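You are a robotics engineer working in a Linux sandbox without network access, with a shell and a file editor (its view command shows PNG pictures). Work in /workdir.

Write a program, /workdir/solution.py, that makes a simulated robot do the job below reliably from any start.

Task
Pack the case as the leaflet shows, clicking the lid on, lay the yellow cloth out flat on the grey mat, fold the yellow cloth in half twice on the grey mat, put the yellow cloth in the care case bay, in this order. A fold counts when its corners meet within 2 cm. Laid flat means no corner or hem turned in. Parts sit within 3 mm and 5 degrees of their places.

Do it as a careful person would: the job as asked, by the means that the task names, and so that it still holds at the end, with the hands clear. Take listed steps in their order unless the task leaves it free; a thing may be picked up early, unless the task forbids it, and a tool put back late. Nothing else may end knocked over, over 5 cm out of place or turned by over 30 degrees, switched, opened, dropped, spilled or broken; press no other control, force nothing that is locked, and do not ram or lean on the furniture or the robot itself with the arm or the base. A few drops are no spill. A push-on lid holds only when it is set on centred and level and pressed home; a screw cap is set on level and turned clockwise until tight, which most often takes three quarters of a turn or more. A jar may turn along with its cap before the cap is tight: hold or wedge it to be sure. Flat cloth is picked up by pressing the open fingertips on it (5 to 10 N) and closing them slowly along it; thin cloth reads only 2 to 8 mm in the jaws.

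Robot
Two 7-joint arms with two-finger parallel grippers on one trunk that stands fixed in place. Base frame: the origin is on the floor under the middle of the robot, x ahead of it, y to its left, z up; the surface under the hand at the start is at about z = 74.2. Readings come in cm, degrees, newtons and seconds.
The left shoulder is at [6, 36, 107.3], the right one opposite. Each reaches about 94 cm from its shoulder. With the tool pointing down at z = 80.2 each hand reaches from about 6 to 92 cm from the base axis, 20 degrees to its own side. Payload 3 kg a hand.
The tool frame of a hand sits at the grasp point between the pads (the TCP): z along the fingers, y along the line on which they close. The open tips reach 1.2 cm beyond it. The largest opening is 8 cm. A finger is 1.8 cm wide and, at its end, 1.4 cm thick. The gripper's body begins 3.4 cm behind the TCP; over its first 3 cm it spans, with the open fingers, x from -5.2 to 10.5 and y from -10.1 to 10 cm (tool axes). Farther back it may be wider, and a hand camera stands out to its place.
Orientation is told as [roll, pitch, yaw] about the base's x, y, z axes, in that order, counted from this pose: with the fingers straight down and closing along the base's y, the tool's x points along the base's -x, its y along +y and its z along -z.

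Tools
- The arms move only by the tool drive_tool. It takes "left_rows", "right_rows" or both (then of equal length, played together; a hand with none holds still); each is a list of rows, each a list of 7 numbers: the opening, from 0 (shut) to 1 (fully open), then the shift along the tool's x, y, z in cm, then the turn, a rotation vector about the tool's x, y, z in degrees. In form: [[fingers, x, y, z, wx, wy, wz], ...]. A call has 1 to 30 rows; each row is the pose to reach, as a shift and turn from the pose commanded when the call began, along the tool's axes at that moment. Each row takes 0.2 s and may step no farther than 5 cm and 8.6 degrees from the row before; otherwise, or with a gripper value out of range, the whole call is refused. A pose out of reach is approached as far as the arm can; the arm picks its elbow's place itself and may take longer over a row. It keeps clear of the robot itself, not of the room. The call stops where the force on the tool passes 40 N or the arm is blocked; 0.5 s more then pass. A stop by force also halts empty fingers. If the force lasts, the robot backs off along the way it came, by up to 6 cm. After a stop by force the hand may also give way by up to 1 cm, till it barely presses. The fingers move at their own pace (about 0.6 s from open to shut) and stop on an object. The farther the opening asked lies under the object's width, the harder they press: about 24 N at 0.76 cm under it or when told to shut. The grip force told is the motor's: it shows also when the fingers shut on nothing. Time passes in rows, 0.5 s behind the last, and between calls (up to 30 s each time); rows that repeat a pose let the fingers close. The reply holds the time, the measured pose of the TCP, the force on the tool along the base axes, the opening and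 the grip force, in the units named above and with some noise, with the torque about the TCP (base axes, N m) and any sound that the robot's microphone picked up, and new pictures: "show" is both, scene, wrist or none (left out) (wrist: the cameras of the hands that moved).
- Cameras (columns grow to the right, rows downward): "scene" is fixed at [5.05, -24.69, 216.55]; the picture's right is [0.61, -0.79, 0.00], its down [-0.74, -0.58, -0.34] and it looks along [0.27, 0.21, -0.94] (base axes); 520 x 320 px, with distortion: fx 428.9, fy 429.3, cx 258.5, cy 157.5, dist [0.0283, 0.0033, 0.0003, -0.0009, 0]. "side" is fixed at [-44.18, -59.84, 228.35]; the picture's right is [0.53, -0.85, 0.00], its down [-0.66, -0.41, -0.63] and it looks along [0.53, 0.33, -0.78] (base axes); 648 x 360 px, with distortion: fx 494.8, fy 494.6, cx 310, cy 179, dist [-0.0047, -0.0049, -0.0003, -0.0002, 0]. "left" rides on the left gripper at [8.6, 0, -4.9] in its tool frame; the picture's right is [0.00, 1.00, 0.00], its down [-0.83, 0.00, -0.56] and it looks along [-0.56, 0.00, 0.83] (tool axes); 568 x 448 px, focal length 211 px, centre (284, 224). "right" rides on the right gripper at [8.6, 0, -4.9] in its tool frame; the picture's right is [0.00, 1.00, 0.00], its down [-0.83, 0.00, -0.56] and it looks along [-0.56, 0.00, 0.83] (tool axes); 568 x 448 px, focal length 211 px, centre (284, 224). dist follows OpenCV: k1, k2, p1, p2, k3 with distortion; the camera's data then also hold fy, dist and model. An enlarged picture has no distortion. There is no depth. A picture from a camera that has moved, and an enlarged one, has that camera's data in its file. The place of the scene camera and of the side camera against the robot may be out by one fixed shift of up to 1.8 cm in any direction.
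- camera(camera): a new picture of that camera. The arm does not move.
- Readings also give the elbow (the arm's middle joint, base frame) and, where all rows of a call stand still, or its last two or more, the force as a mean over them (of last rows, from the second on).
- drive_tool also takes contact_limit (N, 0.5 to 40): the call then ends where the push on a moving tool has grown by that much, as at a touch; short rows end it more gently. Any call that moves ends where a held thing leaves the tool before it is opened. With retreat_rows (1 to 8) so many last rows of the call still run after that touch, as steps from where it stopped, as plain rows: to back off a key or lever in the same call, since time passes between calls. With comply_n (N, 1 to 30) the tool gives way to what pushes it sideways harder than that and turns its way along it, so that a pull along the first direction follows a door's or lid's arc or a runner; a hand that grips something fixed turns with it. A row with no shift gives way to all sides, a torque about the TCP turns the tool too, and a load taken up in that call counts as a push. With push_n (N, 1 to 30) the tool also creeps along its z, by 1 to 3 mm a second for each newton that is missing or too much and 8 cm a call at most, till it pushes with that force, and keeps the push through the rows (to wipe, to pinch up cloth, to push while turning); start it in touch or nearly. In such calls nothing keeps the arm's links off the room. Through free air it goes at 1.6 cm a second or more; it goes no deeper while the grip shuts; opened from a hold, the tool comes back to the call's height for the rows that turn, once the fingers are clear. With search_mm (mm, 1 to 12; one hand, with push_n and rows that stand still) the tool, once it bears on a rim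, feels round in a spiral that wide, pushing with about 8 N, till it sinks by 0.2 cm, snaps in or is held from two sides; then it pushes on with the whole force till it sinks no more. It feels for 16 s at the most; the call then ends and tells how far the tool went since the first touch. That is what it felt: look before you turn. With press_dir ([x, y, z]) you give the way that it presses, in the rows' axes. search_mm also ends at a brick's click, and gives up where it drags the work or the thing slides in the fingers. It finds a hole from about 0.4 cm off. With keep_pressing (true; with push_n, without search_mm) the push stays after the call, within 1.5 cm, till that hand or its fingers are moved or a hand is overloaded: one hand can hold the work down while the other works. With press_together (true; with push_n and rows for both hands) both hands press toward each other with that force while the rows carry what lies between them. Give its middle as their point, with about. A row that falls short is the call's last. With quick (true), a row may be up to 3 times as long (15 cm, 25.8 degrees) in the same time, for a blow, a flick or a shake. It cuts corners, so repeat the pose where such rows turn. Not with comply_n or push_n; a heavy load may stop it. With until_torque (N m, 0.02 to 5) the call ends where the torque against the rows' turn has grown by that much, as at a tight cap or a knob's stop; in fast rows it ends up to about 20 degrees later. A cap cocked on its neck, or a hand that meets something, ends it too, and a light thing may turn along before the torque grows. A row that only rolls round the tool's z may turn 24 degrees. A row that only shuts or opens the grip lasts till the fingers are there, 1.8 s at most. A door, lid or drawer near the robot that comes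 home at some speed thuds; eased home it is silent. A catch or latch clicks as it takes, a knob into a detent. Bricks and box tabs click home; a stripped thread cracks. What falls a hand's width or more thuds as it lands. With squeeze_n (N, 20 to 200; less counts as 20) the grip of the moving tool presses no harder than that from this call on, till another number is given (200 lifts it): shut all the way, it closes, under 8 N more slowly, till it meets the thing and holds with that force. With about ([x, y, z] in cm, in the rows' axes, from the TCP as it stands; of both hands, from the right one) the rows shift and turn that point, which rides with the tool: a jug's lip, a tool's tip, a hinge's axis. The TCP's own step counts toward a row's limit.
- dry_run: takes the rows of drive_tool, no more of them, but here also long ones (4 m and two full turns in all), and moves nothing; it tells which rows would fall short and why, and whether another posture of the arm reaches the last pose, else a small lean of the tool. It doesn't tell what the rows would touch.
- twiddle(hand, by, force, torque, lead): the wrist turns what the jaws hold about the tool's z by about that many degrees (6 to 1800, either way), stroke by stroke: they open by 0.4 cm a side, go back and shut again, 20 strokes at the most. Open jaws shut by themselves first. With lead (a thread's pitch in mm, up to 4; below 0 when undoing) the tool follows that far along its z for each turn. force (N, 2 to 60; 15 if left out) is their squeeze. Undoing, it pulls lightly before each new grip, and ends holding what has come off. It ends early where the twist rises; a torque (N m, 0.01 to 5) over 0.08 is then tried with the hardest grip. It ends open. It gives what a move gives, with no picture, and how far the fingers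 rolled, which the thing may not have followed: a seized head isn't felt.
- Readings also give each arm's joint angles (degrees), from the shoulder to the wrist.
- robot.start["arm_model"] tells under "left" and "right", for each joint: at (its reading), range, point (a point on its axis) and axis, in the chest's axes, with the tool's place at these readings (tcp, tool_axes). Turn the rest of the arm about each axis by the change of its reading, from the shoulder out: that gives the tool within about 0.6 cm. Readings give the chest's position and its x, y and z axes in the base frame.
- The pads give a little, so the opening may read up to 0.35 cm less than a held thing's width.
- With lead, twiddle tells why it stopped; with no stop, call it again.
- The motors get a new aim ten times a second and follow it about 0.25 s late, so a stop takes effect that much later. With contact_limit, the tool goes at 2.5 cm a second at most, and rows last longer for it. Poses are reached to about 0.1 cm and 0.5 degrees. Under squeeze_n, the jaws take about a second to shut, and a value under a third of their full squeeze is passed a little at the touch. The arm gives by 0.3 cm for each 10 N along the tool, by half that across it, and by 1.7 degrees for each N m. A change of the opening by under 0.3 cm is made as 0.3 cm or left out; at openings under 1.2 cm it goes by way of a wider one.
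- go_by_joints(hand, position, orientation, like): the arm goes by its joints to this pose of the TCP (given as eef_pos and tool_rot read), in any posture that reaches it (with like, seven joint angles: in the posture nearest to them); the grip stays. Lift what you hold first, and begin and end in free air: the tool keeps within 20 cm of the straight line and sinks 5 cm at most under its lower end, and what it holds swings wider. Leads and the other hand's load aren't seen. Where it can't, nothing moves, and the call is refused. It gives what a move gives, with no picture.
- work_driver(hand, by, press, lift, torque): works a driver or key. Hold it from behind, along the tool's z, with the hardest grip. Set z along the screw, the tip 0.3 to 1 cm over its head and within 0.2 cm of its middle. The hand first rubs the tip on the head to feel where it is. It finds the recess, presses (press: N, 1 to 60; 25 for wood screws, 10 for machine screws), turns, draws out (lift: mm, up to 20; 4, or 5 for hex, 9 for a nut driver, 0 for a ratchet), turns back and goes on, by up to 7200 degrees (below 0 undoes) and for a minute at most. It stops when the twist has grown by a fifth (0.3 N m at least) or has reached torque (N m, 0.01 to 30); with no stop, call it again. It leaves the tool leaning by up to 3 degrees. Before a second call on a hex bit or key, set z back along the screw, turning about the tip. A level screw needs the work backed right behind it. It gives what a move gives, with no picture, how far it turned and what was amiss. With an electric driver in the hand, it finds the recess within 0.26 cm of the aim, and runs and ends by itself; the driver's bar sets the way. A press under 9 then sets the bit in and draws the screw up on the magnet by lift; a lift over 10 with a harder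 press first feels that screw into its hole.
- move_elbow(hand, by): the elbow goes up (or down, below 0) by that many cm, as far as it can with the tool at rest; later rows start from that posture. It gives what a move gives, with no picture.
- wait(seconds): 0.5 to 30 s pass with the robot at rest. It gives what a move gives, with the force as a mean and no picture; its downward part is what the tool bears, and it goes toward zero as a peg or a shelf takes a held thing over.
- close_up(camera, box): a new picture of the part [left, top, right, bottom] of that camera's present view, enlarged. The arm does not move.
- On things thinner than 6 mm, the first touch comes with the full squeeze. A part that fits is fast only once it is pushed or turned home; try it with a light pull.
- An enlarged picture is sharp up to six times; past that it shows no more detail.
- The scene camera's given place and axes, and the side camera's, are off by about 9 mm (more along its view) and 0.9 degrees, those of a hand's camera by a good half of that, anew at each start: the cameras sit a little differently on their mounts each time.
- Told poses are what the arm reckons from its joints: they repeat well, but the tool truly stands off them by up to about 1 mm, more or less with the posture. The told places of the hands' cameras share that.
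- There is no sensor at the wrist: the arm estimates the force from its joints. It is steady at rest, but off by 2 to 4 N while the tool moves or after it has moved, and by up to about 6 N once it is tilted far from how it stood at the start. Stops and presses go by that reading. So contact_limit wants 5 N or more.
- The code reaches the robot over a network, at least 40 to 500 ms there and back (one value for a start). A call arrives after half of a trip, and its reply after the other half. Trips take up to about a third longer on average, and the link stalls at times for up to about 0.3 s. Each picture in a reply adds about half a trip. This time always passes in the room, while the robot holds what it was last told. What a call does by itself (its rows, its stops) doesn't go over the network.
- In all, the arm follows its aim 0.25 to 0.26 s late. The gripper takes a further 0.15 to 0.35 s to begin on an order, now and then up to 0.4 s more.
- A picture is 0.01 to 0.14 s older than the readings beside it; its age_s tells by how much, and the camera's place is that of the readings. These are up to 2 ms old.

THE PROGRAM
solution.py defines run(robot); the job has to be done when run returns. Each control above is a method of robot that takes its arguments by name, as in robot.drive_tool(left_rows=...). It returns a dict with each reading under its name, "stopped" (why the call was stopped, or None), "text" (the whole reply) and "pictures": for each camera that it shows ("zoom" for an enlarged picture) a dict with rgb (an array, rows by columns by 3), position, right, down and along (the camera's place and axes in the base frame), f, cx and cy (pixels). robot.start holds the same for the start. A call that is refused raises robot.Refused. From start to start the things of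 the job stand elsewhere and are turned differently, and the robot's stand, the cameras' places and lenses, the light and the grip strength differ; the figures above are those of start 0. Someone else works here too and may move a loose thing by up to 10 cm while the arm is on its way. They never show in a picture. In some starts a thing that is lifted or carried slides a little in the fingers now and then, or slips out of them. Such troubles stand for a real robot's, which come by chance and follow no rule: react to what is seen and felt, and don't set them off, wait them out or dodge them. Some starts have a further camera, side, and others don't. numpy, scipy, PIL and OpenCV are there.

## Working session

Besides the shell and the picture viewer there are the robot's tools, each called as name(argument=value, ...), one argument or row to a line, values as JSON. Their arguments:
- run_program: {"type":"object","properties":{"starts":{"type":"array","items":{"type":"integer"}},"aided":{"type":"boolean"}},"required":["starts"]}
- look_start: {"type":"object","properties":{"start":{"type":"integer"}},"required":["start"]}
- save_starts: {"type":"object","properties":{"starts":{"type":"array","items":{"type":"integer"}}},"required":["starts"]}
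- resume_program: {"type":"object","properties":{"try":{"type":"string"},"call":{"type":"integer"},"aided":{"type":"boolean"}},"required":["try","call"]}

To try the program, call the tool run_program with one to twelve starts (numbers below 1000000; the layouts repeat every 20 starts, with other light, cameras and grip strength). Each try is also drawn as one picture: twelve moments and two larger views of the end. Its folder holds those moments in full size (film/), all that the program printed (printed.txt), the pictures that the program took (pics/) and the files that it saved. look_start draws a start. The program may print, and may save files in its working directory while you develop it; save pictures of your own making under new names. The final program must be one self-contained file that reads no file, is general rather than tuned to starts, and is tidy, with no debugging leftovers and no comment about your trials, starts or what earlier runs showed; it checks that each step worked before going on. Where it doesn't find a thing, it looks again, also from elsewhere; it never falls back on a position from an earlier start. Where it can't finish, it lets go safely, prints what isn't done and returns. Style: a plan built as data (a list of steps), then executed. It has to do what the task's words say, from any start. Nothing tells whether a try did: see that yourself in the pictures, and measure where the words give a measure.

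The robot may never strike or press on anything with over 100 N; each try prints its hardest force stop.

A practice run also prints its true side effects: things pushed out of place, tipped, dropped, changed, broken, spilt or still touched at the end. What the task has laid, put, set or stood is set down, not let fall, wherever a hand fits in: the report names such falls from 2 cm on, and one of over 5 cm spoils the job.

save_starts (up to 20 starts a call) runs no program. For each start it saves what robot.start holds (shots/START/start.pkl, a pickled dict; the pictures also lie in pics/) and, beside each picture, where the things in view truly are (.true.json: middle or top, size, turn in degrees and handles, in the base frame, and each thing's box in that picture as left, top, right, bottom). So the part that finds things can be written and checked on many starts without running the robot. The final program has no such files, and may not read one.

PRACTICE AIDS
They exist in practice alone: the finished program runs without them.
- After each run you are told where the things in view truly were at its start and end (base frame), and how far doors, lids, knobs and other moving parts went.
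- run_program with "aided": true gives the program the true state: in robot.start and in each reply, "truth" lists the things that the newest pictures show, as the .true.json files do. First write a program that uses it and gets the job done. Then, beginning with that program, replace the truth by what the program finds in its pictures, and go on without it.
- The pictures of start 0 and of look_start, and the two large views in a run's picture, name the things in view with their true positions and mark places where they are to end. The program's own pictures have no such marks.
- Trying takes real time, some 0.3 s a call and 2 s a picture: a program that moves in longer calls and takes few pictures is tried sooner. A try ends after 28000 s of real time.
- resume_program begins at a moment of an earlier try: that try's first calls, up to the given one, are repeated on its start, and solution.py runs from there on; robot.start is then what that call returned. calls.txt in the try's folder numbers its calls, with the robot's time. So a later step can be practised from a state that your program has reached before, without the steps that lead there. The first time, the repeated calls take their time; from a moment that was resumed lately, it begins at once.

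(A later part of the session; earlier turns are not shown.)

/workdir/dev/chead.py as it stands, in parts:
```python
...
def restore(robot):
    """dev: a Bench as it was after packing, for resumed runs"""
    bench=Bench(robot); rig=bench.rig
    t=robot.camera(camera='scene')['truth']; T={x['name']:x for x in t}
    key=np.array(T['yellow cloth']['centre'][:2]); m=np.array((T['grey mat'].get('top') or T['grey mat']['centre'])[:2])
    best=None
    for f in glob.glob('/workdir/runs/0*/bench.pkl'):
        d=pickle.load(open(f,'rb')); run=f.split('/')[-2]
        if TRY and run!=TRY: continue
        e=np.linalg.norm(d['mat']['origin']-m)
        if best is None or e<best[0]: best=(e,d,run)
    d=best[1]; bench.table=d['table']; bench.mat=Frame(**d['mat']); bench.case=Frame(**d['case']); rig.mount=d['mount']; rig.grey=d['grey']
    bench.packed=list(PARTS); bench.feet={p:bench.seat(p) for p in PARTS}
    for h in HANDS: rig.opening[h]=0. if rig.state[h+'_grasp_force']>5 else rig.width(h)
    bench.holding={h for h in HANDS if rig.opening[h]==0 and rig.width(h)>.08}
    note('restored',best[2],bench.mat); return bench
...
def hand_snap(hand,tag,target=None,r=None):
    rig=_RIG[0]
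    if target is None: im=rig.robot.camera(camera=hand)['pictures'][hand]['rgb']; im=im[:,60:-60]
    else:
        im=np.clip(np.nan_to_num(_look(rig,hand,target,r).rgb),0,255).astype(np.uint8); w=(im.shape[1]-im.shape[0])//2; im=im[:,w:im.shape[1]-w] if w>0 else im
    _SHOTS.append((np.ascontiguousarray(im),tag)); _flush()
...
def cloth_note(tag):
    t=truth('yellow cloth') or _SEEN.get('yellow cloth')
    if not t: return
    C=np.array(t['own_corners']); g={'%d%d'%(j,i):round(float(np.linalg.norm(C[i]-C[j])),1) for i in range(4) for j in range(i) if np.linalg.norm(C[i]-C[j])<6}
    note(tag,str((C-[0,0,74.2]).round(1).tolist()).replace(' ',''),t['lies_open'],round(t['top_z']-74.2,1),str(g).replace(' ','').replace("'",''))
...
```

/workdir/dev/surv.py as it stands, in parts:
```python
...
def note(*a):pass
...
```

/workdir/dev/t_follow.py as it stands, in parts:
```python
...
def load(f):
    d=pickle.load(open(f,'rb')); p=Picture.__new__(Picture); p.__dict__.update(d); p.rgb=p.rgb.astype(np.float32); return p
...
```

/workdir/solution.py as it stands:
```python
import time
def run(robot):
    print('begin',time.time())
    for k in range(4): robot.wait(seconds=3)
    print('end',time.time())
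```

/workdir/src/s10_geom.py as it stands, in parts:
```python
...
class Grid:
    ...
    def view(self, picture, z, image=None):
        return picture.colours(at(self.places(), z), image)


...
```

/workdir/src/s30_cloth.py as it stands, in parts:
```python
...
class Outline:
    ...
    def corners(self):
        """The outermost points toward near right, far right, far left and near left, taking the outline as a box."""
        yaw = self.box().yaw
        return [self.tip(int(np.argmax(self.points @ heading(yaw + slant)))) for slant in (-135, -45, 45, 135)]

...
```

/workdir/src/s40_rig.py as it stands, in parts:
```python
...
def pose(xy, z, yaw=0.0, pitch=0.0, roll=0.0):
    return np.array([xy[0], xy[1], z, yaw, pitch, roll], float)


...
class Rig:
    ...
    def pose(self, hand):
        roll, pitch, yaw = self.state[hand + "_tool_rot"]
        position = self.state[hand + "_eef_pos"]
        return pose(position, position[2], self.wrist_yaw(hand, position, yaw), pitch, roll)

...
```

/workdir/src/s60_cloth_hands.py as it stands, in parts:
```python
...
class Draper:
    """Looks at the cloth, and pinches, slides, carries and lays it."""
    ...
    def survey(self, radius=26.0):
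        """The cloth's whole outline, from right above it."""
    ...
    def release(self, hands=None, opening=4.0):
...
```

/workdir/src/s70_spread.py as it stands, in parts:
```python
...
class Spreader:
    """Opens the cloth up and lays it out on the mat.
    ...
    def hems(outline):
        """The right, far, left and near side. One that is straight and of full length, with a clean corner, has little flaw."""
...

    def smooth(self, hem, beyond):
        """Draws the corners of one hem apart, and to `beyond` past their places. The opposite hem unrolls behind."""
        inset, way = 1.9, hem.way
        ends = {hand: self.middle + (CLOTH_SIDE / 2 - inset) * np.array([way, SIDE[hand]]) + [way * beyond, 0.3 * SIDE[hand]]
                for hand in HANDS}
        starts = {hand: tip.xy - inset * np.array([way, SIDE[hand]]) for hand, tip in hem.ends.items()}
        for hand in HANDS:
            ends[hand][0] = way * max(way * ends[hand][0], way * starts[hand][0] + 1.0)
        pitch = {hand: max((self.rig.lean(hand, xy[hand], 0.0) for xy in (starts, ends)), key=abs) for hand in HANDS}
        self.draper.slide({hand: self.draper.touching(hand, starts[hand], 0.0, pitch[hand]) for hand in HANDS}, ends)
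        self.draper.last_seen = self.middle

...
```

```bash
cd /workdir; for s in 62 63 61; do echo == $s; sed -n '/PACKED/,$p' runs/103_start$s/log.txt | grep -E 'spread \[|mended|curl|flat\?|press|   hem' | awk '/hem/{n++} n>=2' | sed -E 's/array//g; s/  +/ /g' | grep -vE 'curl .* -?0\.[0-3][0-9]* true' | cut -c1-170 | head -70; done
```

```text
== 62
 534.8 908 hem [1.62 4.54 1.77 0.63] 0.9 0 0
 550.1 933 press ('l', ([41.72, 6.12, 0. , 0. ]), ([0.04, 0.05, 0.11]), np.float64(1.6)) ('r', ([ 40.54, -17.58, 0. , 0. ]), ([ 0.04, -0.03, 0.12]), np.float64(5.8))
 562.7 954 spread [[33.2,7.4,0.1],[33.7,-22.2,0.3],[62.9,-21.3,0.7],[60.8,3.7,0.1]] 0.98 2.1 {}
 562.7 954 hem [0.53 1.96 1.89 0.48] 0.99 1 0
 577.5 982 press ('l', ([60.25, 2.56, 0. , 0. ]), ([ 0.03, -0.04, 0.09]), np.float64(3.8)) ('r', ([ 60.72, -19.4 , 0. , 0. ]), ([ 0.03, -0.04, 0.12]), np.float64(4.8))
 589.2 1001 spread [[35.1,6.7,0.1],[36.3,-22.8,0.3],[65.7,-21.2,0.6],[62.4,5.9,0.1]] 1.0 1.0 {}
 589.2 1001 hem [0.74 1.28 1.54 0.52] 1.0 2 0
 593.8 1006 curl [ 36.38 -22.86] 0.42 true 1 0.1
 596.9 1010 curl [ 65.61 -21.47] 0.44 true 2 0.3
 605.7 1021 curl [64.33 8.03] 1.4 true 3 2.9
 618.4 1039 press ('l', ([ 63.59, 7.22, -42.57, 0. ]), ([-0.04, -0.05, 0.13]), np.float64(4.1))
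 624.6 1058 mended True [[35.1,6.7,0.1],[36.3,-22.8,0.3],[65.7,-21.1,0.6],[62.3,6.2,0.1]] 1.0 0.7 {}
 633.2 1070 spread [[35.1,6.7,0.1],[36.3,-22.8,0.3],[65.7,-21.1,0.6],[62.3,6.2,0.1]] 1.0 0.7 {}
 633.2 1070 hem [0.54 1.21 1.33 0.39] 1.0 2 1
 640.8 1082 curl [ 65.63 -21.42] 0.46 true 2 0.3
 648.8 1093 curl [64.33 7.88] 1.35 true 3 2.6
 660.8 1110 press ('l', ([ 63.62, 7.11, -42.86, 0. ]), ([ 0.03, -0.02, 0.1 ]), np.float64(5.2))
 666.8 1127 mended True [[35.1,6.7,0.1],[36.3,-22.8,0.3],[65.7,-21.1,0.6],[62.1,5.9,0.1]] 1.0 0.9 {}
 674.6 1136 spread [[35.1,6.7,0.1],[36.3,-22.8,0.3],[65.7,-21.1,0.6],[62.1,5.9,0.1]] 1.0 0.9 {}
 674.6 1136 hem [0.58 1.62 1.54 0.57] 0.99 2 2
 682.3 1146 curl [ 65.61 -21.44] 0.47 true 2 0.4
 698.5 1162 curl [63.2 7.5] 0.64 true 3 1.9
 701.6 1167 flat? 858.24 [29.06 26.93 28.35 29.2 ] [0.26 0.45 3.34 0.27] [0.37 0.75 1.77 0.36] 15.57
 716.4 1188 press ('l', ([37.42, 4.91, 0. , 0. ]), ([0. , 0.03, 0.14]), np.float64(-0.7)) ('r', ([ 38.27, -20.47, 0. , 0. ]), ([-0.01, 0. , 0.13]), np.float64(4.6))
 726.8 1205 spread [[34.3,7.2,0.1],[35.4,-22.4,0.3],[64.9,-21.0,0.5],[62.1,5.9,0.1]] 1.0 0.9 {}
 726.8 1205 hem [0.6 1.38 1.42 0.37] 1.0 3 1
 731.4 1209 curl [ 35.33 -22.35] 0.42 true 1 0.1
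 734.3 1213 curl [ 64.75 -21.38] 0.53 true 2 0.4
 742.2 1228 curl [63.3 7.99] 1.22 true 3 2.4
 754.1 1251 press ('l', ([ 62.68, 7.31, -42.54, 0. ]), ([ 0.03, -0.05, 0.11]), np.float64(5.3))
 760.1 1275 mended True [[34.3,7.2,0.1],[35.4,-22.4,0.3],[64.9,-21.0,0.5],[61.9,5.9,0.1]] 1.0 1.0 {}
 768.9 1291 spread [[34.3,7.2,0.1],[35.4,-22.4,0.3],[64.9,-21.0,0.5],[61.9,5.9,0.1]] 1.0 1.0 {}
 768.9 1291 hem [0.55 1.44 1.58 0.53] 1.0 3 2
 773.3 1297 curl [ 35.38 -22.42] 0.41 true 1 0.0
 776.2 1300 curl [ 64.79 -21.36] 0.49 true 2 0.4
 785.0 1310 curl [63.27 7.79] 1.29 true 3 2.3
 804.0 1337 press ('l', ([61.73, 3.79, 0. , 0. ]), ([ 0.03, -0.03, 0.08]), np.float64(3.2)) ('r', ([ 62.61, -18.99, 0. , 0. ]), ([-0.05, -0.07, 0.16]), np.float64(2.7))
 815.1 1350 spread [[38.4,7.9,0.1],[38.9,-21.4,0.3],[68.4,-20.9,0.5],[66.1,7.0,0.1]] 1.0 0.5 {}
 815.1 1350 hem [0.53 1. 1.48 0.52] 1.01 4 1
 819.6 1355 curl [ 38.9 -21.51] 0.43 true 1 0.1
 830.9 1366 curl [67.92 8.52] 1.32 true 3 2.4
 843.0 1379 press ('l', ([ 67.2 , 7.79, -44.38, 0. ]), ([-0. , 0.06, 0.09]), np.float64(5.0))
 848.9 1391 mended True [[38.4,7.9,0.1],[38.9,-21.4,0.3],[68.4,-20.9,0.5],[65.8,6.6,0.1]] 1.0 0.9 {}
 857.7 1398 spread [[38.4,7.9,0.1],[38.9,-21.4,0.3],[68.4,-20.9,0.5],[65.8,6.6,0.1]] 1.0 0.9 {}
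 857.7 1398 hem [0.38 1.32 1.56 0.36] 1.0 4 2
 874.1 1421 curl [66.61 8.09] 0.43 true 3 1.7
 877.2 1426 flat? 863.34 [29.27 27.15 28.72 28.97] [0.09 0.3 3.1 0.32] [0.27 0.57 1.73 0.34] 16.95
 892.0 1443 press ('l', ([40.62, 6.16, 0. , 0. ]), ([ 0.02, -0.08, 0.1 ]), np.float64(2.0)) ('r', ([ 40.66, -19.01, 0. , 0. ]), ([-0.02, -0.07, 0.14]), np.float64(5.0))
 902.7 1459 spread [[36.2,7.6,0.1],[36.8,-22.1,0.3],[66.6,-21.1,0.5],[65.3,6.7,0.1]] 1.0 1.6 {}
 902.7 1459 hem [0.59 0.94 1.47 0.66] 1.01 5 1
 918.4 1475 curl [64.68 8.11] 0.59 true 3 1.5
 921.7 1480 flat? 870.48 [29.42 27.25 29.26 29.34] [0.34 0.27 2.05 0.4 ] [0.26 0.23 1.55 0.25] 16.12
 933.8 1497 press ('l', ([38.35, 5.98, 45.39, 0. ]), ([-0.06, -0.06, 0.08]), np.float64(0.2))
 955.9 1536 press ('l', ([38.7 , 5.11, 0.39, 0. ]), ([ 0.04, -0.13, 0.12]), np.float64(-0.7))
 979.4 1579 press ('l', ([38.54, 5.33, 45.39, 0. ]), ([-0.05, -0.02, 0.1 ]), np.float64(0.6))
1001.9 1624 press ('l', ([ 38.94, 4.74, -44.61, 0. ]), ([0.02, 0. , 0.18]), np.float64(-0.7))
== 63
 660.8 1228 hem [2.32 3.03 2.67 1.37] 0.92 0 0
 676.2 1247 press ('l', ([51.68, 12.31, 0. , 0. ]), ([0.02, 0.03, 0.07]), np.float64(3.3)) ('r', ([ 50.56, -12.25, 0. , 0. ]), ([-0.08, -0.01, 0.1 ]), np.float64(6.2))
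 687.8 1268 spread [[43.1,-12.2,0.1],[43.4,15.8,0.1],[71.1,18.9,0.1],[71.7,-8.8,0.1]] 0.99 1.3 {}
 687.8 1268 hem [1.29 1.58 1.34 1.54] 1.0 1 0
 701.5 1287 press ('l', ([68.73, 16.77, 0. , 0. ]), ([ 0.02, -0.01, 0.09]), np.float64(3.1)) ('r', ([69.52, -6.89, 0. , 0. ]), ([0.02, 0.02, 0.1 ]), np.float64(5.8))
 712.8 1306 spread [[46.0,-12.1,0.1],[48.0,15.5,0.1],[76.1,17.4,0.1],[75.4,-12.0,0.1]] 1.0 0.5 {}
 712.8 1306 hem [0.77 0.89 1.15 1.6 ] 1.0 2 0
 720.9 1314 curl [ 75.52 -12.38] 0.62 true 3 0.4
 732.5 1323 curl [46.45 17.27] 1.26 true 1 2.4
 741.5 1330 press ('l', ([ 47.12, 16.59, -135.5 , -0. ]), ([ 0.08, -0.07, 0.09]), np.float64(3.8))
 747.9 1340 mended True [[46.0,-12.1,0.1],[48.2,15.3,0.1],[76.1,17.4,0.1],[75.4,-12.0,0.1]] 1.0 0.7 {}
 759.3 1346 spread [[46.0,-12.1,0.1],[48.2,15.3,0.1],[76.1,17.4,0.1],[75.4,-12.0,0.1]] 1.0 0.7 {}
 759.3 1346 hem [0.81 0.68 1.01 1.61] 1.0 2 1
 767.5 1352 curl [ 75.56 -12.38] 0.65 true 3 0.4
 779.1 1360 curl [46.53 17.23] 1.36 true 1 2.6
 788.2 1370 press ('l', ([ 47.27, 16.48, -135.61, -0. ]), ([-0.05, -0.02, 0.1 ]), np.float64(3.3))
 794.8 1385 mended True [[46.0,-12.1,0.1],[48.3,15.2,0.1],[76.1,17.4,0.1],[75.4,-12.0,0.1]] 1.0 0.8 {}
 805.6 1397 spread [[46.0,-12.1,0.1],[48.3,15.2,0.1],[76.1,17.4,0.1],[75.4,-12.0,0.1]] 1.0 0.8 {}
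 805.6 1397 hem [0.87 0.81 1.15 1.62] 1.0 2 2
 813.6 1409 curl [ 75.56 -12.39] 0.6 true 3 0.4
 825.5 1420 curl [47.47 17.12] 0.78 true 1 2.1
 825.5 1420 flat? 863.56 [28.77 28.99 27.39 28.9 ] [0.49 0.68 0.39 2.48] [0.54 0.57 0.29 1.66] 15.6
 841.4 1438 press ('l', ([50.18, 14.9 , 0. , 0. ]), ([ 0.03, -0.01, 0.07]), np.float64(5.6)) ('r', ([ 48.21, -10.13, 0. , 0. ]), ([-0.02, -0.06, 0.11]), np.float64(4.7))
 852.0 1456 spread [[45.2,-12.1,0.1],[46.4,15.8,0.1],[74.3,18.6,0.1],[74.6,-10.7,0.1]] 1.0 0.6 {}
 852.0 1456 hem [0.67 0.71 1.08 1.64] 1.01 3 1
 860.0 1465 curl [ 74.78 -11.13] 0.6 true 3 0.5
 871.8 1477 curl [44.62 17.62] 1.44 true 1 2.5
 881.4 1488 press ('l', ([ 45.45, 16.83, -133.77, -0. ]), ([ 0.04, -0.01, 0.1 ]), np.float64(4.7))
 887.9 1504 mended True [[45.2,-12.1,0.1],[46.5,15.5,0.1],[74.3,18.6,0.1],[74.6,-10.7,0.1]] 1.0 0.8 {}
 898.7 1517 spread [[45.2,-12.1,0.1],[46.5,15.5,0.1],[74.3,18.6,0.1],[74.6,-10.7,0.1]] 1.0 0.8 {}
 898.7 1517 hem [0.72 0.7 1.11 1.55] 1.0 3 2
 906.8 1526 curl [ 74.74 -11.13] 0.53 true 3 0.4
 918.4 1542 curl [45.23 17.55] 1.13 true 1 2.4
 918.4 1542 flat? 866.19 [28.81 28.99 27.43 29.19] [0.36 0.64 0.3 2.57] [0.47 0.51 0.4 1.62] 16.83
 935.1 1568 press ('l', ([71.94, 16.47, 0. , 0. ]), ([0.04, 0.01, 0.07]), np.float64(4.8)) ('r', ([72.36, -8.71, 0. , 0. ]), ([ 0.05, -0.03, 0.08]), np.float64(4.5))
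 945.3 1586 spread [[46.2,-12.2,0.1],[48.1,15.1,0.1],[76.0,17.7,0.1],[75.6,-11.8,0.1]] 1.0 0.9 {}
 945.3 1586 hem [0.65 0.8 1.22 1.47] 1.0 4 1
 953.4 1599 curl [ 75.68 -12.11] 0.49 true 3 0.3
 965.3 1616 curl [47.08 17.27] 1.03 true 1 2.4
 965.3 1616 flat? 863.96 [28.76 29.02 27.59 28.78] [0.33 0.49 0.43 2.62] [0.49 0.51 0.42 1.67] 15.82
 989.2 1657 press ('l', ([49.95, 14.78, 0. , 0. ]), ([0.06, 0. , 0.09]), np.float64(3.3)) ('r', ([ 48.32, -10.16, 0. , 0. ]), ([ 0.01, -0.02, 0.12]), np.float64(2.5))
 999.7 1678 spread [[45.5,-12.1,0.1],[46.5,15.8,0.1],[74.2,18.8,0.1],[74.7,-10.5,0.1]] 1.0 0.6 {}
 999.7 1678 hem [0.83 0.59 1.1 1.82] 1.0 5 1
1007.8 1686 curl [ 74.84 -10.84] 0.54 true 3 0.4
1019.6 1697 curl [44.75 17.7 ] 1.44 true 1 2.6
1028.7 1709 press ('l', ([ 45.58, 16.92, -133.71, -0. ]), ([ 0.06, -0.03, 0.12]), np.float64(3.8))
1035.5 1727 mended True [[45.5,-12.1,0.1],[46.6,15.5,0.1],[74.2,18.8,0.1],[74.7,-10.5,0.1]] 1.0 0.8 {}
1046.3 1738 spread [[45.5,-12.1,0.1],[46.6,15.5,0.1],[74.2,18.8,0.1],[74.7,-10.5,0.1]] 1.0 0.8 {}
1046.3 1738 hem [0.77 0.62 1.21 1.79] 1.0 5 2
1054.5 1747 curl [ 74.83 -10.83] 0.53 true 3 0.4
1066.5 1760 curl [44.83 17.66] 1.48 true 1 2.8
1075.5 1770 press ('l', ([ 71.72, 16.49, -88.81, 0. ]), ([-0. , 0.02, 0.11]), np.float64(3.1))
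1094.7 1807 press ('r', ([72.67, -8.68, 46.19, 0. ]), ([ 0.09, -0.01, 0.05]), np.float64(2.7))
== 61
 464.2 854 hem [7.36 7.06 6.55 4.14] 0.48 0 0
 479.8 886 press ('l', ([ 66.18, -20.2 , -64.56, -19.17]), ([ 0.08, -0.06, 0.2 ]), np.float64(3.3))
 534.3 1022 press ('l', ([ 47.16, -2.95, -161.4 , -0. ]), ([0.1 , 0.06, 0.1 ]), np.float64(5.5))
 578.7 1167 press ('r', ([ 50.29, -3.88, -10.8 , 0. ]), ([0. , 0.05, 0.11]), np.float64(4.2))
 617.6 1289 press ('r', ([ 59.86, 1.94, 139.5 , -0. ]), ([ 0.05, -0.05, 0.14]), np.float64(3.6))
 637.5 1349 press ('r', ([60.2 , 1.98, 94.5 , 0. ]), ([-0.02, 0.03, 0.12]), np.float64(3.9))
 658.0 1398 press ('r', ([ 59.31, 2.12, 184.5 , -0. ]), ([0.03, 0.02, 0.15]), np.float64(3.5))
 695.8 1535 spread [[71.6,-20.6,3.2],[70.8,4.7,0.1],[43.4,7.6,0.9],[45.0,-20.7,1.8]] 0.96 3.2 {}
 695.8 1535 hem [1.71 5.29 1.45 0.8 ] 0.95 0 0
 719.1 1578 press ('l', ([45.13, 5.62, 0. , 0. ]), ([-0.07, 0. , 0.14]), np.float64(1.3)) ('r', ([ 46.27, -18.87, 0. , 0. ]), ([-0.02, -0.04, 0.25]), np.float64(0.3))
 731.1 1596 spread [[67.3,-22.9,0.1],[66.1,4.5,0.1],[38.6,7.7,0.4],[39.1,-21.2,1.9]] 1.0 1.9 {}
 731.1 1596 hem [1.1 2.4 1.34 0.71] 1.0 1 0
 746.2 1615 press ('l', ([63.67, 4.32, 0. , 0. ]), ([ 0.01, -0.09, 0.14]), np.float64(3.7)) ('r', ([ 65.21, -20.61, 0. , 0. ]), ([ 0. , -0.01, 0.15]), np.float64(3.4))
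 757.7 1631 spread [[70.5,-22.3,0.1],[70.7,5.5,0.1],[43.3,9.6,0.4],[42.6,-19.0,1.8]] 1.0 1.8 {}
 757.7 1631 hem [1.11 2.14 1.38 0.98] 0.99 2 0
 761.9 1638 curl [ 41.36 -19.79] 1.36 true 3 1.5
 773.4 1651 curl [72.35 7.71] 1.48 true 1 2.8
 797.9 1689 mended False [[69.8,-22.7,0.1],[70.0,4.8,0.1],[42.8,9.1,0.4],[41.2,-19.6,0.5]] 0.98 1.0 {}
 813.4 1703 press ('l', ([ 71.47, 6.92, -48.37, 0. ]), ([-0.01, 0.01, 0.14]), np.float64(3.4))
 819.2 1719 mended True [[69.8,-22.7,0.1],[69.7,4.5,0.1],[42.8,9.1,0.4],[41.2,-19.6,0.5]] 0.98 1.0 {}
 827.4 1727 spread [[69.8,-22.7,0.1],[69.7,4.5,0.1],[42.8,9.1,0.4],[41.2,-19.6,0.5]] 0.98 1.0 {}
 827.4 1727 hem [1. 1.97 1.4 0.58] 0.98 2 1
 831.7 1732 curl [ 41.14 -20.12] 0.7 true 3 0.5
 842.3 1744 curl [71.6 6.59] 1.59 true 1 2.8
 853.2 1762 press ('l', ([ 70.62, 5.75, -49.14, 0. ]), ([ 0.01, -0.01, 0.16]), np.float64(4.1))
 859.0 1783 mended True [[69.8,-22.7,0.1],[69.4,4.4,0.1],[42.8,9.1,0.4],[41.2,-19.6,0.5]] 0.97 1.0 {}
 867.9 1796 spread [[69.8,-22.7,0.1],[69.4,4.4,0.1],[42.8,9.1,0.4],[41.2,-19.6,0.5]] 0.97 1.0 {}
 867.9 1796 hem [0.97 1.83 1.43 0.65] 0.97 2 2
 872.0 1802 curl [ 41.13 -20.09] 0.7 true 3 0.5
 883.4 1818 curl [71.35 6.09] 1.42 true 1 2.6
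 908.1 1839 press ('l', ([44.54, 7. , 0. , 0. ]), ([ 0.01, -0.03, 0.11]), np.float64(4.6)) ('r', ([ 43.17, -17.8 , 0. , 0. ]), ([0.1 , 0. , 0.18]), np.float64(0.3))
 919.5 1853 spread [[67.6,-22.2,0.1],[65.8,4.9,0.1],[38.2,7.8,0.4],[38.1,-21.7,0.6]] 0.99 0.7 {}
 919.5 1853 hem [0.68 1.85 1.36 0.61] 1.0 3 1
 923.7 1857 curl [ 38.28 -22.08] 0.52 true 3 0.4
 934.9 1876 curl [67.47 7.19] 1.56 true 1 2.8
 946.0 1901 press ('l', ([ 66.58, 6.31, -45.48, 0. ]), ([-0.04, 0.02, 0.15]), np.float64(3.7))
 952.0 1924 mended True [[67.6,-22.2,0.1],[65.7,4.9,0.1],[38.2,7.8,0.4],[38.1,-21.7,0.6]] 0.98 0.8 {}
 959.9 1939 spread [[67.6,-22.2,0.1],[65.7,4.9,0.1],[38.2,7.8,0.4],[38.1,-21.7,0.6]] 0.98 0.8 {}
 959.9 1939 hem [0.72 1.75 1.31 0.66] 0.99 3 2
 964.2 1947 curl [ 38.36 -22.07] 0.46 true 3 0.5
 974.6 1959 curl [67.29 6.97] 1.45 true 1 2.6
 991.7 1984 press ('l', ([63.46, 4.81, 0. , 0. ]), ([-0.03, -0.03, 0.13]), np.float64(3.8)) ('r', ([ 65.41, -19.92, 0. , 0. ]), ([-0.09, -0.07, 0.12]), np.float64(4.8))
1004.1 2008 spread [[73.6,-22.3,0.1],[73.5,5.5,0.1],[46.0,9.3,0.4],[44.3,-19.8,0.6]] 1.0 0.6 {}
1004.1 2008 hem [0.72 2.15 1.06 0.49] 1.0 4 1
1009.1 2016 curl [ 44.44 -20.09] 0.52 true 3 0.3
1020.4 2033 curl [75.22 7.5 ] 1.53 true 1 2.6
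1031.3 2047 press ('l', ([ 74.3 , 6.68, -48.26, 0. ]), ([-0.03, -0.07, 0.33]), np.float64(4.3))
1037.2 2060 mended True [[73.6,-22.3,0.1],[73.1,5.3,0.1],[46.0,9.3,0.4],[44.3,-19.8,0.6]] 1.0 0.8 {}
1045.5 2068 spread [[73.6,-22.3,0.1],[73.1,5.3,0.1],[46.0,9.3,0.4],[44.3,-19.8,0.6]] 1.0 0.8 {}
1045.5 2068 hem [0.72 1.92 1.33 0.59] 0.99 4 2
1049.8 2075 curl [ 44.42 -20.03] 0.49 true 3 0.3
1060.6 2089 curl [75.16 7.12] 1.45 true 1 2.7
1077.0 2120 press ('l', ([47.81, 7.31, 0. , 0. ]), ([0.06, 0.03, 0.14]), np.float64(7.6)) ('r', ([ 46.14, -17.86, 0. , 0. ]), ([ 0.06, -0.01, 0.15]), np.float64(4.8))
1088.5 2148 spread [[67.8,-22.1,0.1],[65.7,5.0,0.1],[38.2,7.6,0.4],[38.3,-21.9,0.6]] 0.99 0.6 {}
1088.5 2148 hem [0.66 1.7 1.32 0.6 ] 0.99 5 1
1092.8 2152 curl [ 38.62 -22.21] 0.43 true 3 0.4
1103.1 2159 curl [67.45 7.22] 1.41 true 1 2.8
1113.9 2179 press ('l', ([ 66.67, 6.44, -45.12, 0. ]), ([-0.03, -0.01, 0.19]), np.float64(2.8))
1119.7 2201 mended True [[67.8,-22.1,0.1],[65.7,5.0,0.1],[38.2,7.6,0.4],[38.3,-21.9,0.6]] 0.98 0.7 {}
1127.7 2216 spread [[67.8,-22.1,0.1],[65.7,5.0,0.1],[38.2,7.6,0.4],[38.3,-21.9,0.6]] 0.98 0.7 {}
1127.7 2216 hem [0.68 1.64 1.39 0.58] 0.99 5 2
1132.0 2223 curl [ 38.58 -22.21] 0.45 true 3 0.4
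1150.7 2247 curl [67.38 7.17] 1.46 true 1 2.7
1162.5 2268 press ('l', ([40.25, 5.38, 0.37, 0. ]), ([ 0.02, -0.06, 0.16]), np.float64(2.7))
1178.9 2311 press ('r', ([ 40.42, -19.71, 0.37, 0. ]), ([0. , 0. , 0.14]), np.float64(4.1))
1194.5 2351 press ('r', ([ 40.48, -17.63, 0.37, 0. ]), ([ 0.06, -0.02, 0.14]), np.float64(1.1))
1210.7 2392 press ('r', ([ 40.51, -17.93, 0.37, 0. ]), ([0.06, 0.01, 0.14]), np.float64(1.8))
1227.4 2441 press ('r', ([ 40.47, -18.04, 0.37, 0. ]), ([0.04, 0.03, 0.14]), np.float64(4.5))
```

```bash
cd /workdir; cat dev/mk.sh; cat dev/e5.py | head -60; grep -n "^ *5[89][0-9]\.\|58[0-9]\.[0-9]" runs/103_start62/calls.txt | head -20; head -3 runs/103_start62/calls.txt; python3 -c "
import pickle;d=pickle.load(open('runs/103_start62/bench.pkl','rb'));print(d)"
```

```text
#!/bin/bash
# development build: sources + logging + an experiment's run()
cd /workdir; cat src/s[0-8]*.py dev/devhead.py dev/chead.py $1 > solution.py; python3 -m py_compile solution.py; date
TRY='083_start22'
def run(robot):
    bench=restore(robot); dr=Draper(bench); f=Folder(dr); rig=bench.rig; dr.last_seen=bench.mat.origin+[0,3]
    _t=f.tow
    def tow(a):
        hand_snap('right','held',rig.pose('right')[:3]-[0,0,.6],7); _t(a)
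    f.tow=tow
    f.stow()
257:257 580.0 s drive_tool
258:258 581.4 s drive_tool
259:259 586.4 s drive_tool
260:260 589.2 s drive_tool
261:261 589.6 s close_up
1 2.8 s drive_tool
2 4.0 s drive_tool
3 4.3 s camera
{'table': np.float64(74.05999999999999), 'mat': {'origin': array([51.08375908, -8.45865883]), 'yaw': 0.0}, 'case': {'origin': array([ 48.13631865, -40.94245623]), 'yaw': -0.4129420748540298}, 'mount': {'left': array([-0.251076  ,  0.26849992,  0.60551915,  0.27708128, -0.04712264,
       -0.13165663]), 'right': array([ 0.25685612, -0.01602379, -0.06876543, -0.16797429, -1.05619592,
        0.63443255])}, 'grey': {'left': array([112.33252, 108.75   , 104.20508], dtype=float32), 'right': array([143.88281, 141.10156, 138.51953], dtype=float32)}}
```

```bash
cd /workdir; awk '$1>350 && $1<565' runs/103_start62/log.txt | grep -vE 'look [0-9]' | sed -E 's/array//g; s/  +/ /g' | cut -c1-190; awk '$2>505 && $2<540' runs/103_start62/calls.txt; awk '$1>640 && $1<700' runs/103_start61/log.txt | grep -vE 'look [0-9]' | sed -E 's/array//g; s/  +/ /g' | cut -c1-190;  awk '$1>600 && $1<665' runs/103_start63/log.txt | grep -vE 'look [0-9]' | sed -E 's/array//g; s/  +/ /g' | cut -c1-190
```

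```text
 351.2 435 lowered [-0. -0.02 0.61 -0.09 -0.1 -0.1 ] [0.2 0.4 1.8]
 354.6 439 sight wax brush [ 58.14 -49.91] 0.68 0.74 err [ 0.04 -0.01]
 354.6 439 seated wax brush [0.09 0.02]
 354.6 439 DONE pack the wax brush
 354.6 439 PACKED
 361.5 446 spread [[60.5,36.4,-0.1],[61.2,27.0,-0.1],[71.1,18.2,-0.1],[72.2,18.9,-0.1]] 0.23 6.0 {23:1.3}
 361.5 446 hem [4.96 4.93 5.22 4.03] 0.22 0 0
 361.5 446 open up
 361.5 446 take left -135.0 true 3 0.3
 374.0 470 press ('l', ([ 68.97, 18.71, -127.77, -0. ]), ([ 0.1 , -0.06, 0.13]), np.float64(3.6))
 381.9 498 pinch [('left', 0.0)]
 381.9 498 pinched [[60.0,36.2,0.0],[61.2,26.9,-0.2],[71.5,17.6,-0.1],[72.9,18.4,-0.1]] 0.25 5.9 {23:1.6}
 381.9 498 CLOTH LOST {'left'} [([69.02, 18.67, 75.92])]
 386.7 506 take left -90.0 true 3 0.3
 395.6 524 press ('l', ([ 69.68, 18.25, -82.77, 0. ]), ([ 0. , -0.1 , 0.23]), np.float64(3.2))
 409.5 567 pinch [('left', 0.21)]
 409.5 567 pinched [[58.9,34.6,0.0],[61.2,26.9,-0.1],[73.2,17.2,-0.1],[73.1,18.4,-0.1]] 0.24 6.0 {23:1.2}
 421.7 603 hung [[47.3,-19.7,18.7],[49.1,-18.5,8.6],[52.5,-13.3,19.6],[50.3,-15.2,39.3]] 0.16 43.2 {}
 421.7 603 [(0.21, ([ 0.4, 0.1, -2.1]))]
 437.5 652 trailing [59.3 -5.9] 93.73 0.17 true 1 0.3
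 437.5 652 length 30.43
 437.5 652 take right 90.0 true 1 5.7
 445.8 673 press ('r', ([54.29, -1.83, -4.26, 0. ]), ([ 0.12, -0.04, 0.09]), np.float64(4.4))
 457.0 704 pinch [('right', 0.21)]
 457.0 704 pinched [[37.3,10.1,-0.1],[57.6,-5.2,1.0],[49.7,5.5,0.1],[49.8,24.9,-0.1]] 0.52 3.3 {}
 464.1 722 hung [[49.6,-1.9,12.0],[64.4,-14.4,27.3],[62.9,2.7,7.6],[61.1,15.5,23.8]] 0.43 29.0 {}
 464.1 722 [(0.21, ([-0.2, -1.7, -2.2])), (0.21, ([ 1.7, 1.6, -0.8]))]
 480.9 765 trailing [55.91 3.99] 77.86 0.18 true 2 0.1
 480.9 765 apart 21.94
 480.9 765 take right 135.0 true 2 0.1
 491.3 785 press ('r', ([ 52.99, 3.31, 148.07, -0. ]), ([0.07, 0.05, 0.1 ]), np.float64(3.3))
 502.9 812 pinch [('right', 0.17)]
 502.9 812 pinched [[35.0,-3.0,0.1],[38.0,-16.1,0.1],[54.9,3.3,1.0],[36.5,15.8,-0.1]] 0.51 3.6 {}
 512.6 853 hung [[33.7,5.8,6.0],[32.7,-20.3,6.9],[35.4,-20.1,29.8],[36.1,4.6,26.7]] 0.16 31.3 {}
 512.6 853 [(0.24, ([-1.8, -9.4, -1.7])), (0.17, ([ 1.4, 8.8, -0.5]))]
 534.8 908 spread [[39.4,8.0,0.1],[38.6,-19.9,0.3],[66.7,-19.3,1.5],[62.1,2.7,0.1]] 0.91 2.4 {}
 534.8 908 hem [1.62 4.54 1.77 0.63] 0.9 0 0
 550.1 933 press ('l', ([41.72, 6.12, 0. , 0. ]), ([0.04, 0.05, 0.11]), np.float64(1.6)) ('r', ([ 40.54, -17.58, 0. , 0. ]), ([ 0.04, -0.03, 0.12]), np.float64(5.8))
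 562.7 954 spread [[33.2,7.4,0.1],[33.7,-22.2,0.3],[62.9,-21.3,0.7],[60.8,3.7,0.1]] 0.98 2.1 {}
 562.7 954 hem [0.53 1.96 1.89 0.48] 0.99 1 0
228 505.7 s drive_tool
229 508.6 s drive_tool
230 511.2 s drive_tool
231 512.6 s drive_tool
232 514.6 s drive_tool
233 519.1 s drive_tool
234 521.3 s drive_tool
235 524.4 s drive_tool
236 526.0 s drive_tool
237 530.8 s drive_tool
238 534.8 s drive_tool
239 535.1 s close_up
240 538.8 s drive_tool
 644.8 1365 pinch [('right', 0.0)]
 644.8 1365 pinched [[62.9,2.4,0.1],[41.4,14.1,1.9],[37.9,-4.1,0.0],[44.1,-16.2,1.4]] 0.76 4.6 {}
 644.8 1365 CLOTH LOST {'right'} [([60.16, 2. , 76.08])]
 648.9 1376 take right -180.0 true 0 0.2
 658.0 1398 press ('r', ([ 59.31, 2.12, 184.5 , -0. ]), ([0.03, 0.02, 0.15]), np.float64(3.5))
 665.4 1422 pinch [('right', 0.21)]
 665.4 1422 pinched [[61.7,0.7,3.1],[41.4,14.1,1.9],[37.9,-4.1,0.0],[45.5,-16.1,1.7]] 0.73 4.6 {}
 674.5 1467 hung [[40.7,-21.2,32.4],[39.5,3.6,29.8],[34.3,5.7,5.6],[34.8,-20.8,8.2]] 0.22 32.8 {}
 674.5 1467 [(0.2, ([ 0. , 0.8, -0.3])), (0.22, ([-1.7, 0.2, -1. ]))]
 695.8 1535 spread [[71.6,-20.6,3.2],[70.8,4.7,0.1],[43.4,7.6,0.9],[45.0,-20.7,1.8]] 0.96 3.2 {}
 695.8 1535 hem [1.71 5.29 1.45 0.8 ] 0.95 0 0
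 699.7 1541 untwist None [-66.5, -43.8, 101.2, 141.5, 63.1, 49.9, -12.9]
 608.1 1072 pinch [('right', 0.0)]
 608.1 1072 pinched [[47.0,-7.5,0.8],[57.1,7.8,0.5],[45.0,25.5,1.5],[64.2,7.8,0.1]] 0.39 3.4 {}
 608.1 1072 CLOTH LOST {'right'} [([58.97, 7.95, 76.09])]
 612.9 1085 take right 90.0 true 3 0.2
 622.2 1116 press ('r', ([61.06, 8.76, 71.76, 0. ]), ([0.01, 0.01, 0.2 ]), np.float64(3.5))
 631.0 1147 pinch [('right', 0.18)]
 631.0 1147 pinched [[47.2,-7.6,0.1],[57.1,7.8,0.7],[45.0,25.5,1.5],[62.6,8.8,0.1]] 0.38 3.4 {13:5.6}
 641.2 1181 hung [[44.0,-15.1,5.8],[45.4,10.4,5.8],[44.1,15.3,29.5],[45.0,-8.1,28.2]] 0.18 31.3 {}
 641.2 1181 [(0.22, ([0.3, 1.5, 0.1])), (0.18, ([ 0.7, -1.5, -0.5]))]
 660.8 1228 spread [[48.4,-14.2,0.1],[49.7,12.8,0.1],[74.6,16.3,0.5],[73.5,-8.1,0.1]] 0.93 2.0 {}
 660.8 1228 hem [2.32 3.03 2.67 1.37] 0.92 0 0
```

View /workdir/runs/103_start62/shots.png

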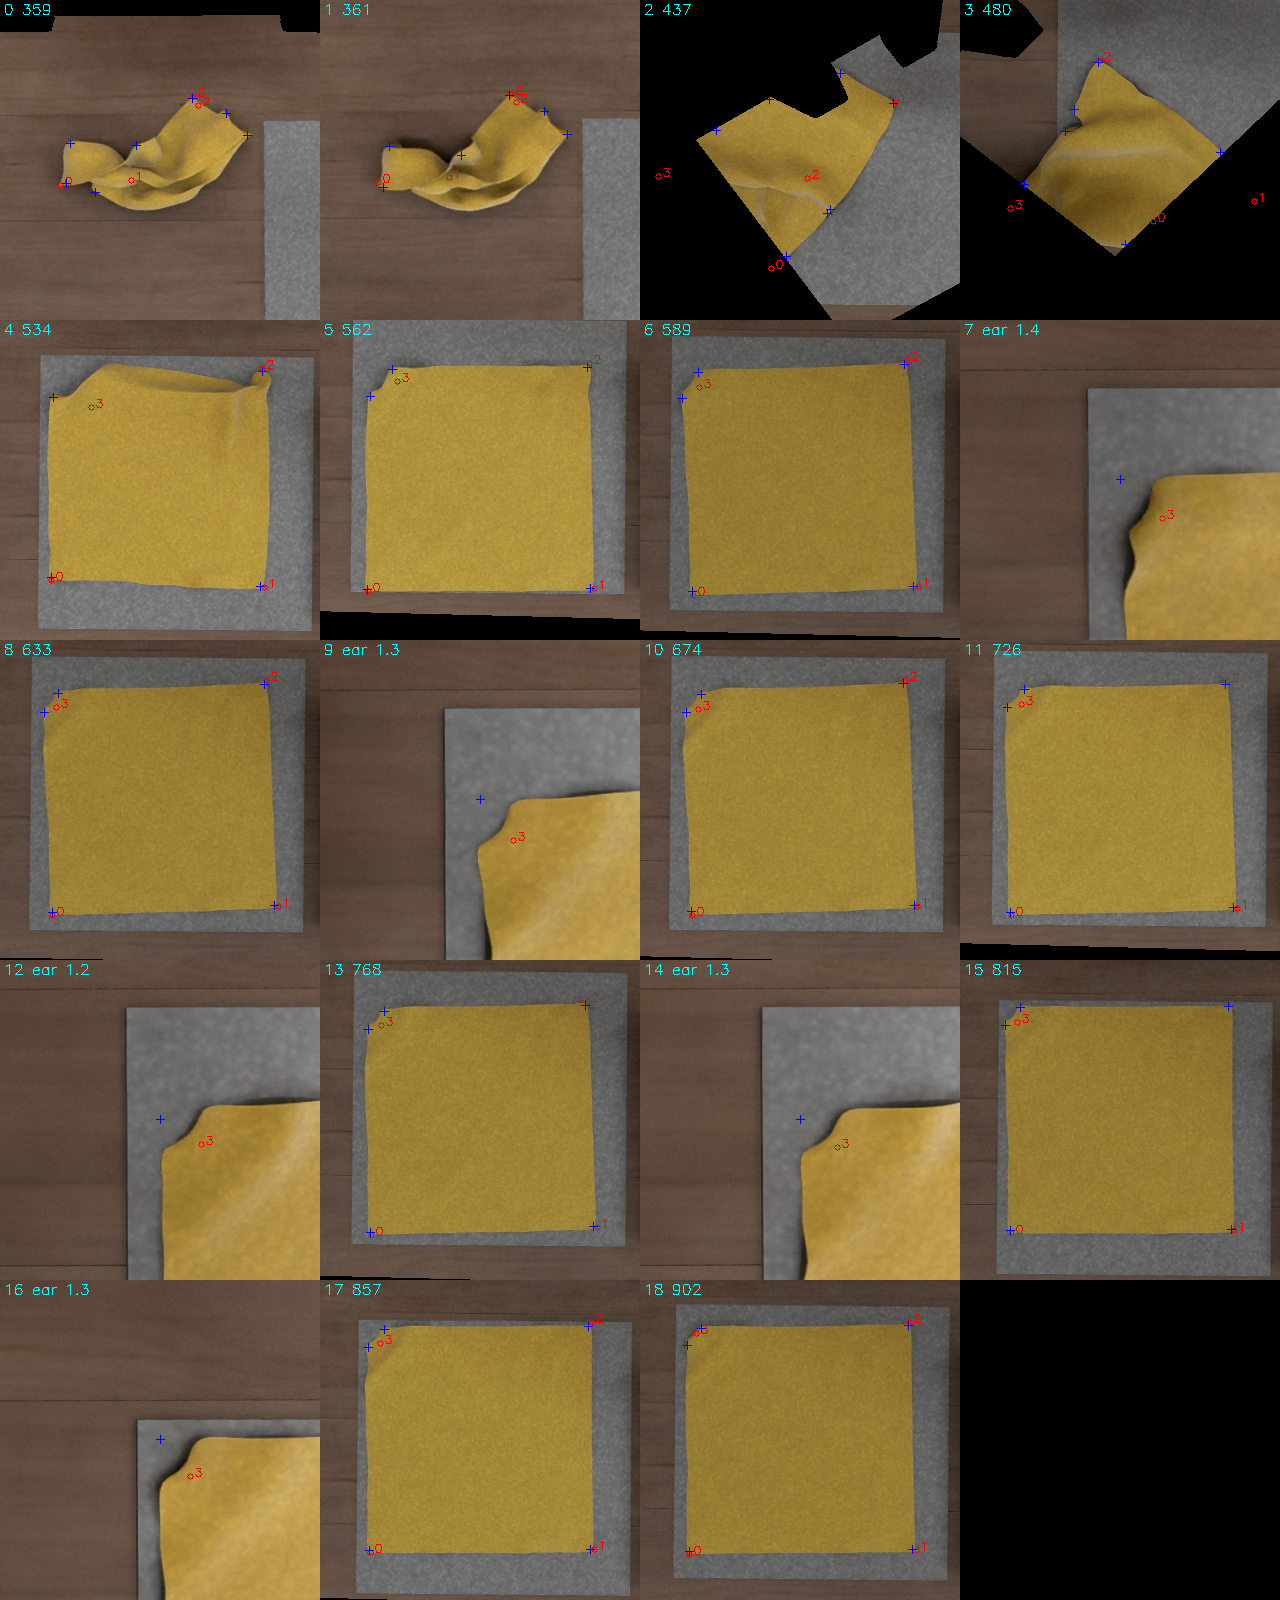

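```bash
cd /workdir; cat dev/sub.py; python3 - <<'E'
import re
p='src/s70_spread.py'; s=open(p).read()
s=s.replace('''    def smooth(self, hem, beyond):''','''    def smooth(self, hem, beyond, inset=1.9):''')
s=s.replace('''        inset, way = 1.9, hem.way
''','''        way = hem.way
''')
open(p,'w').write(s)
E
sed -i "s#glob.glob('/workdir/runs/0\*/bench.pkl')#glob.glob('/workdir/runs/[01]*/bench.pkl')#" dev/chead.py
cat > dev/g0.py <<'E'
TRY='103_start62'
def low_look(b,hand,xy,yaw,tag):
    b.view(hand,at(xy,b.mat_top),13,yaw,38,5); hand_snap(hand,tag,at(xy,b.mat_top+.3),4.5)
def begin(robot):
    bench=restore(robot); dr=Draper(bench); sp=Spreader(dr); dr.last_seen=sp.middle
    return bench,dr,sp,bench.rig
def sm(sp,way,beyond,inset=1.9):
    o=sp.draper.survey(); _,far,_,near=sp.hems(o); cloth_note('before smooth')
    sp.smooth(far if way>0 else near,beyond,inset); cloth_note('smoothed %d %.1f'%(way,beyond))
E
cat dev/g0.py > dev/g1.py; cat >> dev/g1.py <<'E'
def run(robot):
    bench,dr,sp,rig=begin(robot)
    cloth_note('held'); note(rig.pose('left'),rig.pose('right'))
    for h in HANDS: hand_snap(h,'held '+h,rig.pose(h)[:3]-[0,0,.6],6)
    dr.release(); cloth_note('released')
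    sm(sp,-1,3.0); sm(sp,1,7.0,4.5)
    o=dr.survey(); c=o.corners()[2].xy
    low_look(bench,'left',c,-100,'beyond')
    sm(sp,-1,0.0)
    o=dr.survey(); c=o.corners()[2].xy
    low_look(bench,'left',c,-100,'back'); cloth_note('end')
E
dev/mk.sh dev/g1.py
```

```text
def sub(p,pairs):
    s=open(p).read()
    for a,b in pairs:
        if isinstance(a,tuple):
            assert s.count(a[0])==1,(p,a[0],s.count(a[0]))
            i=s.index(a[0]); j=s.index(a[1],i+1) if a[1] else len(s); s=s[:i]+b+s[j:]
        else:
            assert s.count(a)==1,(p,a,s.count(a))
            s=s.replace(a,b)
    open(p,'w').write(s)
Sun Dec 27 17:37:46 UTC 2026
```

resume_program(
  try="103_start62",
  call=234,
  aided=true,
)

```text
start 62: the program ran to its end; ended at 674 s after 73 calls; force stops 12, the hardest at 57 N; side effects: none; picture: runs/106_start62/film.png
truly, at the start (base frame, cm): polish bottle middle [33.0, 26.7, 78.4], turned -7.0 degrees; wax tin middle [34.6, 38.3, 75.8], turned -123.0 degrees; rouge stick middle [49.3, 21.5, 77.0], turned -122.0 degrees; wax brush middle [46.2, 16.4, 77.8], turned -159.0 degrees; red lid middle [36.5, 18.3, 74.6], turned -36.0 degrees; yellow cloth middle [63.1, 24.0, 75.8], its own corners [[60.5, 36.4, 74.1], [61.2, 27.0, 74.1], [71.1, 18.2, 74.1], [72.2, 18.9, 74.1]], 23% lying open; grey mat top [51.0, -8.5, 74.2], turned -90.0 degrees; care case bay top [44.1, -41.0, 74.6], turned -90.0 degrees
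truly, at the end (base frame, cm): polish bottle middle [58.1, -32.3, 78.9], turned -7.0 degrees; wax tin middle [58.1, -38.9, 76.4], turned 14.0 degrees; rouge stick middle [58.0, -45.0, 77.6], turned -123.0 degrees; wax brush middle [58.1, -49.9, 78.4], turned 166.0 degrees; red lid middle [58.1, -38.9, 77.9], turned -136.0 degrees; yellow cloth middle [47.8, -7.3, 74.3], its own corners [[32.9, 7.6, 74.3], [33.2, -22.1, 74.5], [62.5, -21.5, 74.3], [60.3, 3.8, 74.3]], 100% lying open; grey mat top [51.0, -8.5, 74.2], turned -90.0 degrees; care case bay top [44.1, -41.0, 74.6], turned -90.0 degrees; pine care case middle [48.0, -41.0, 75.7], turned -90.0 degrees
```

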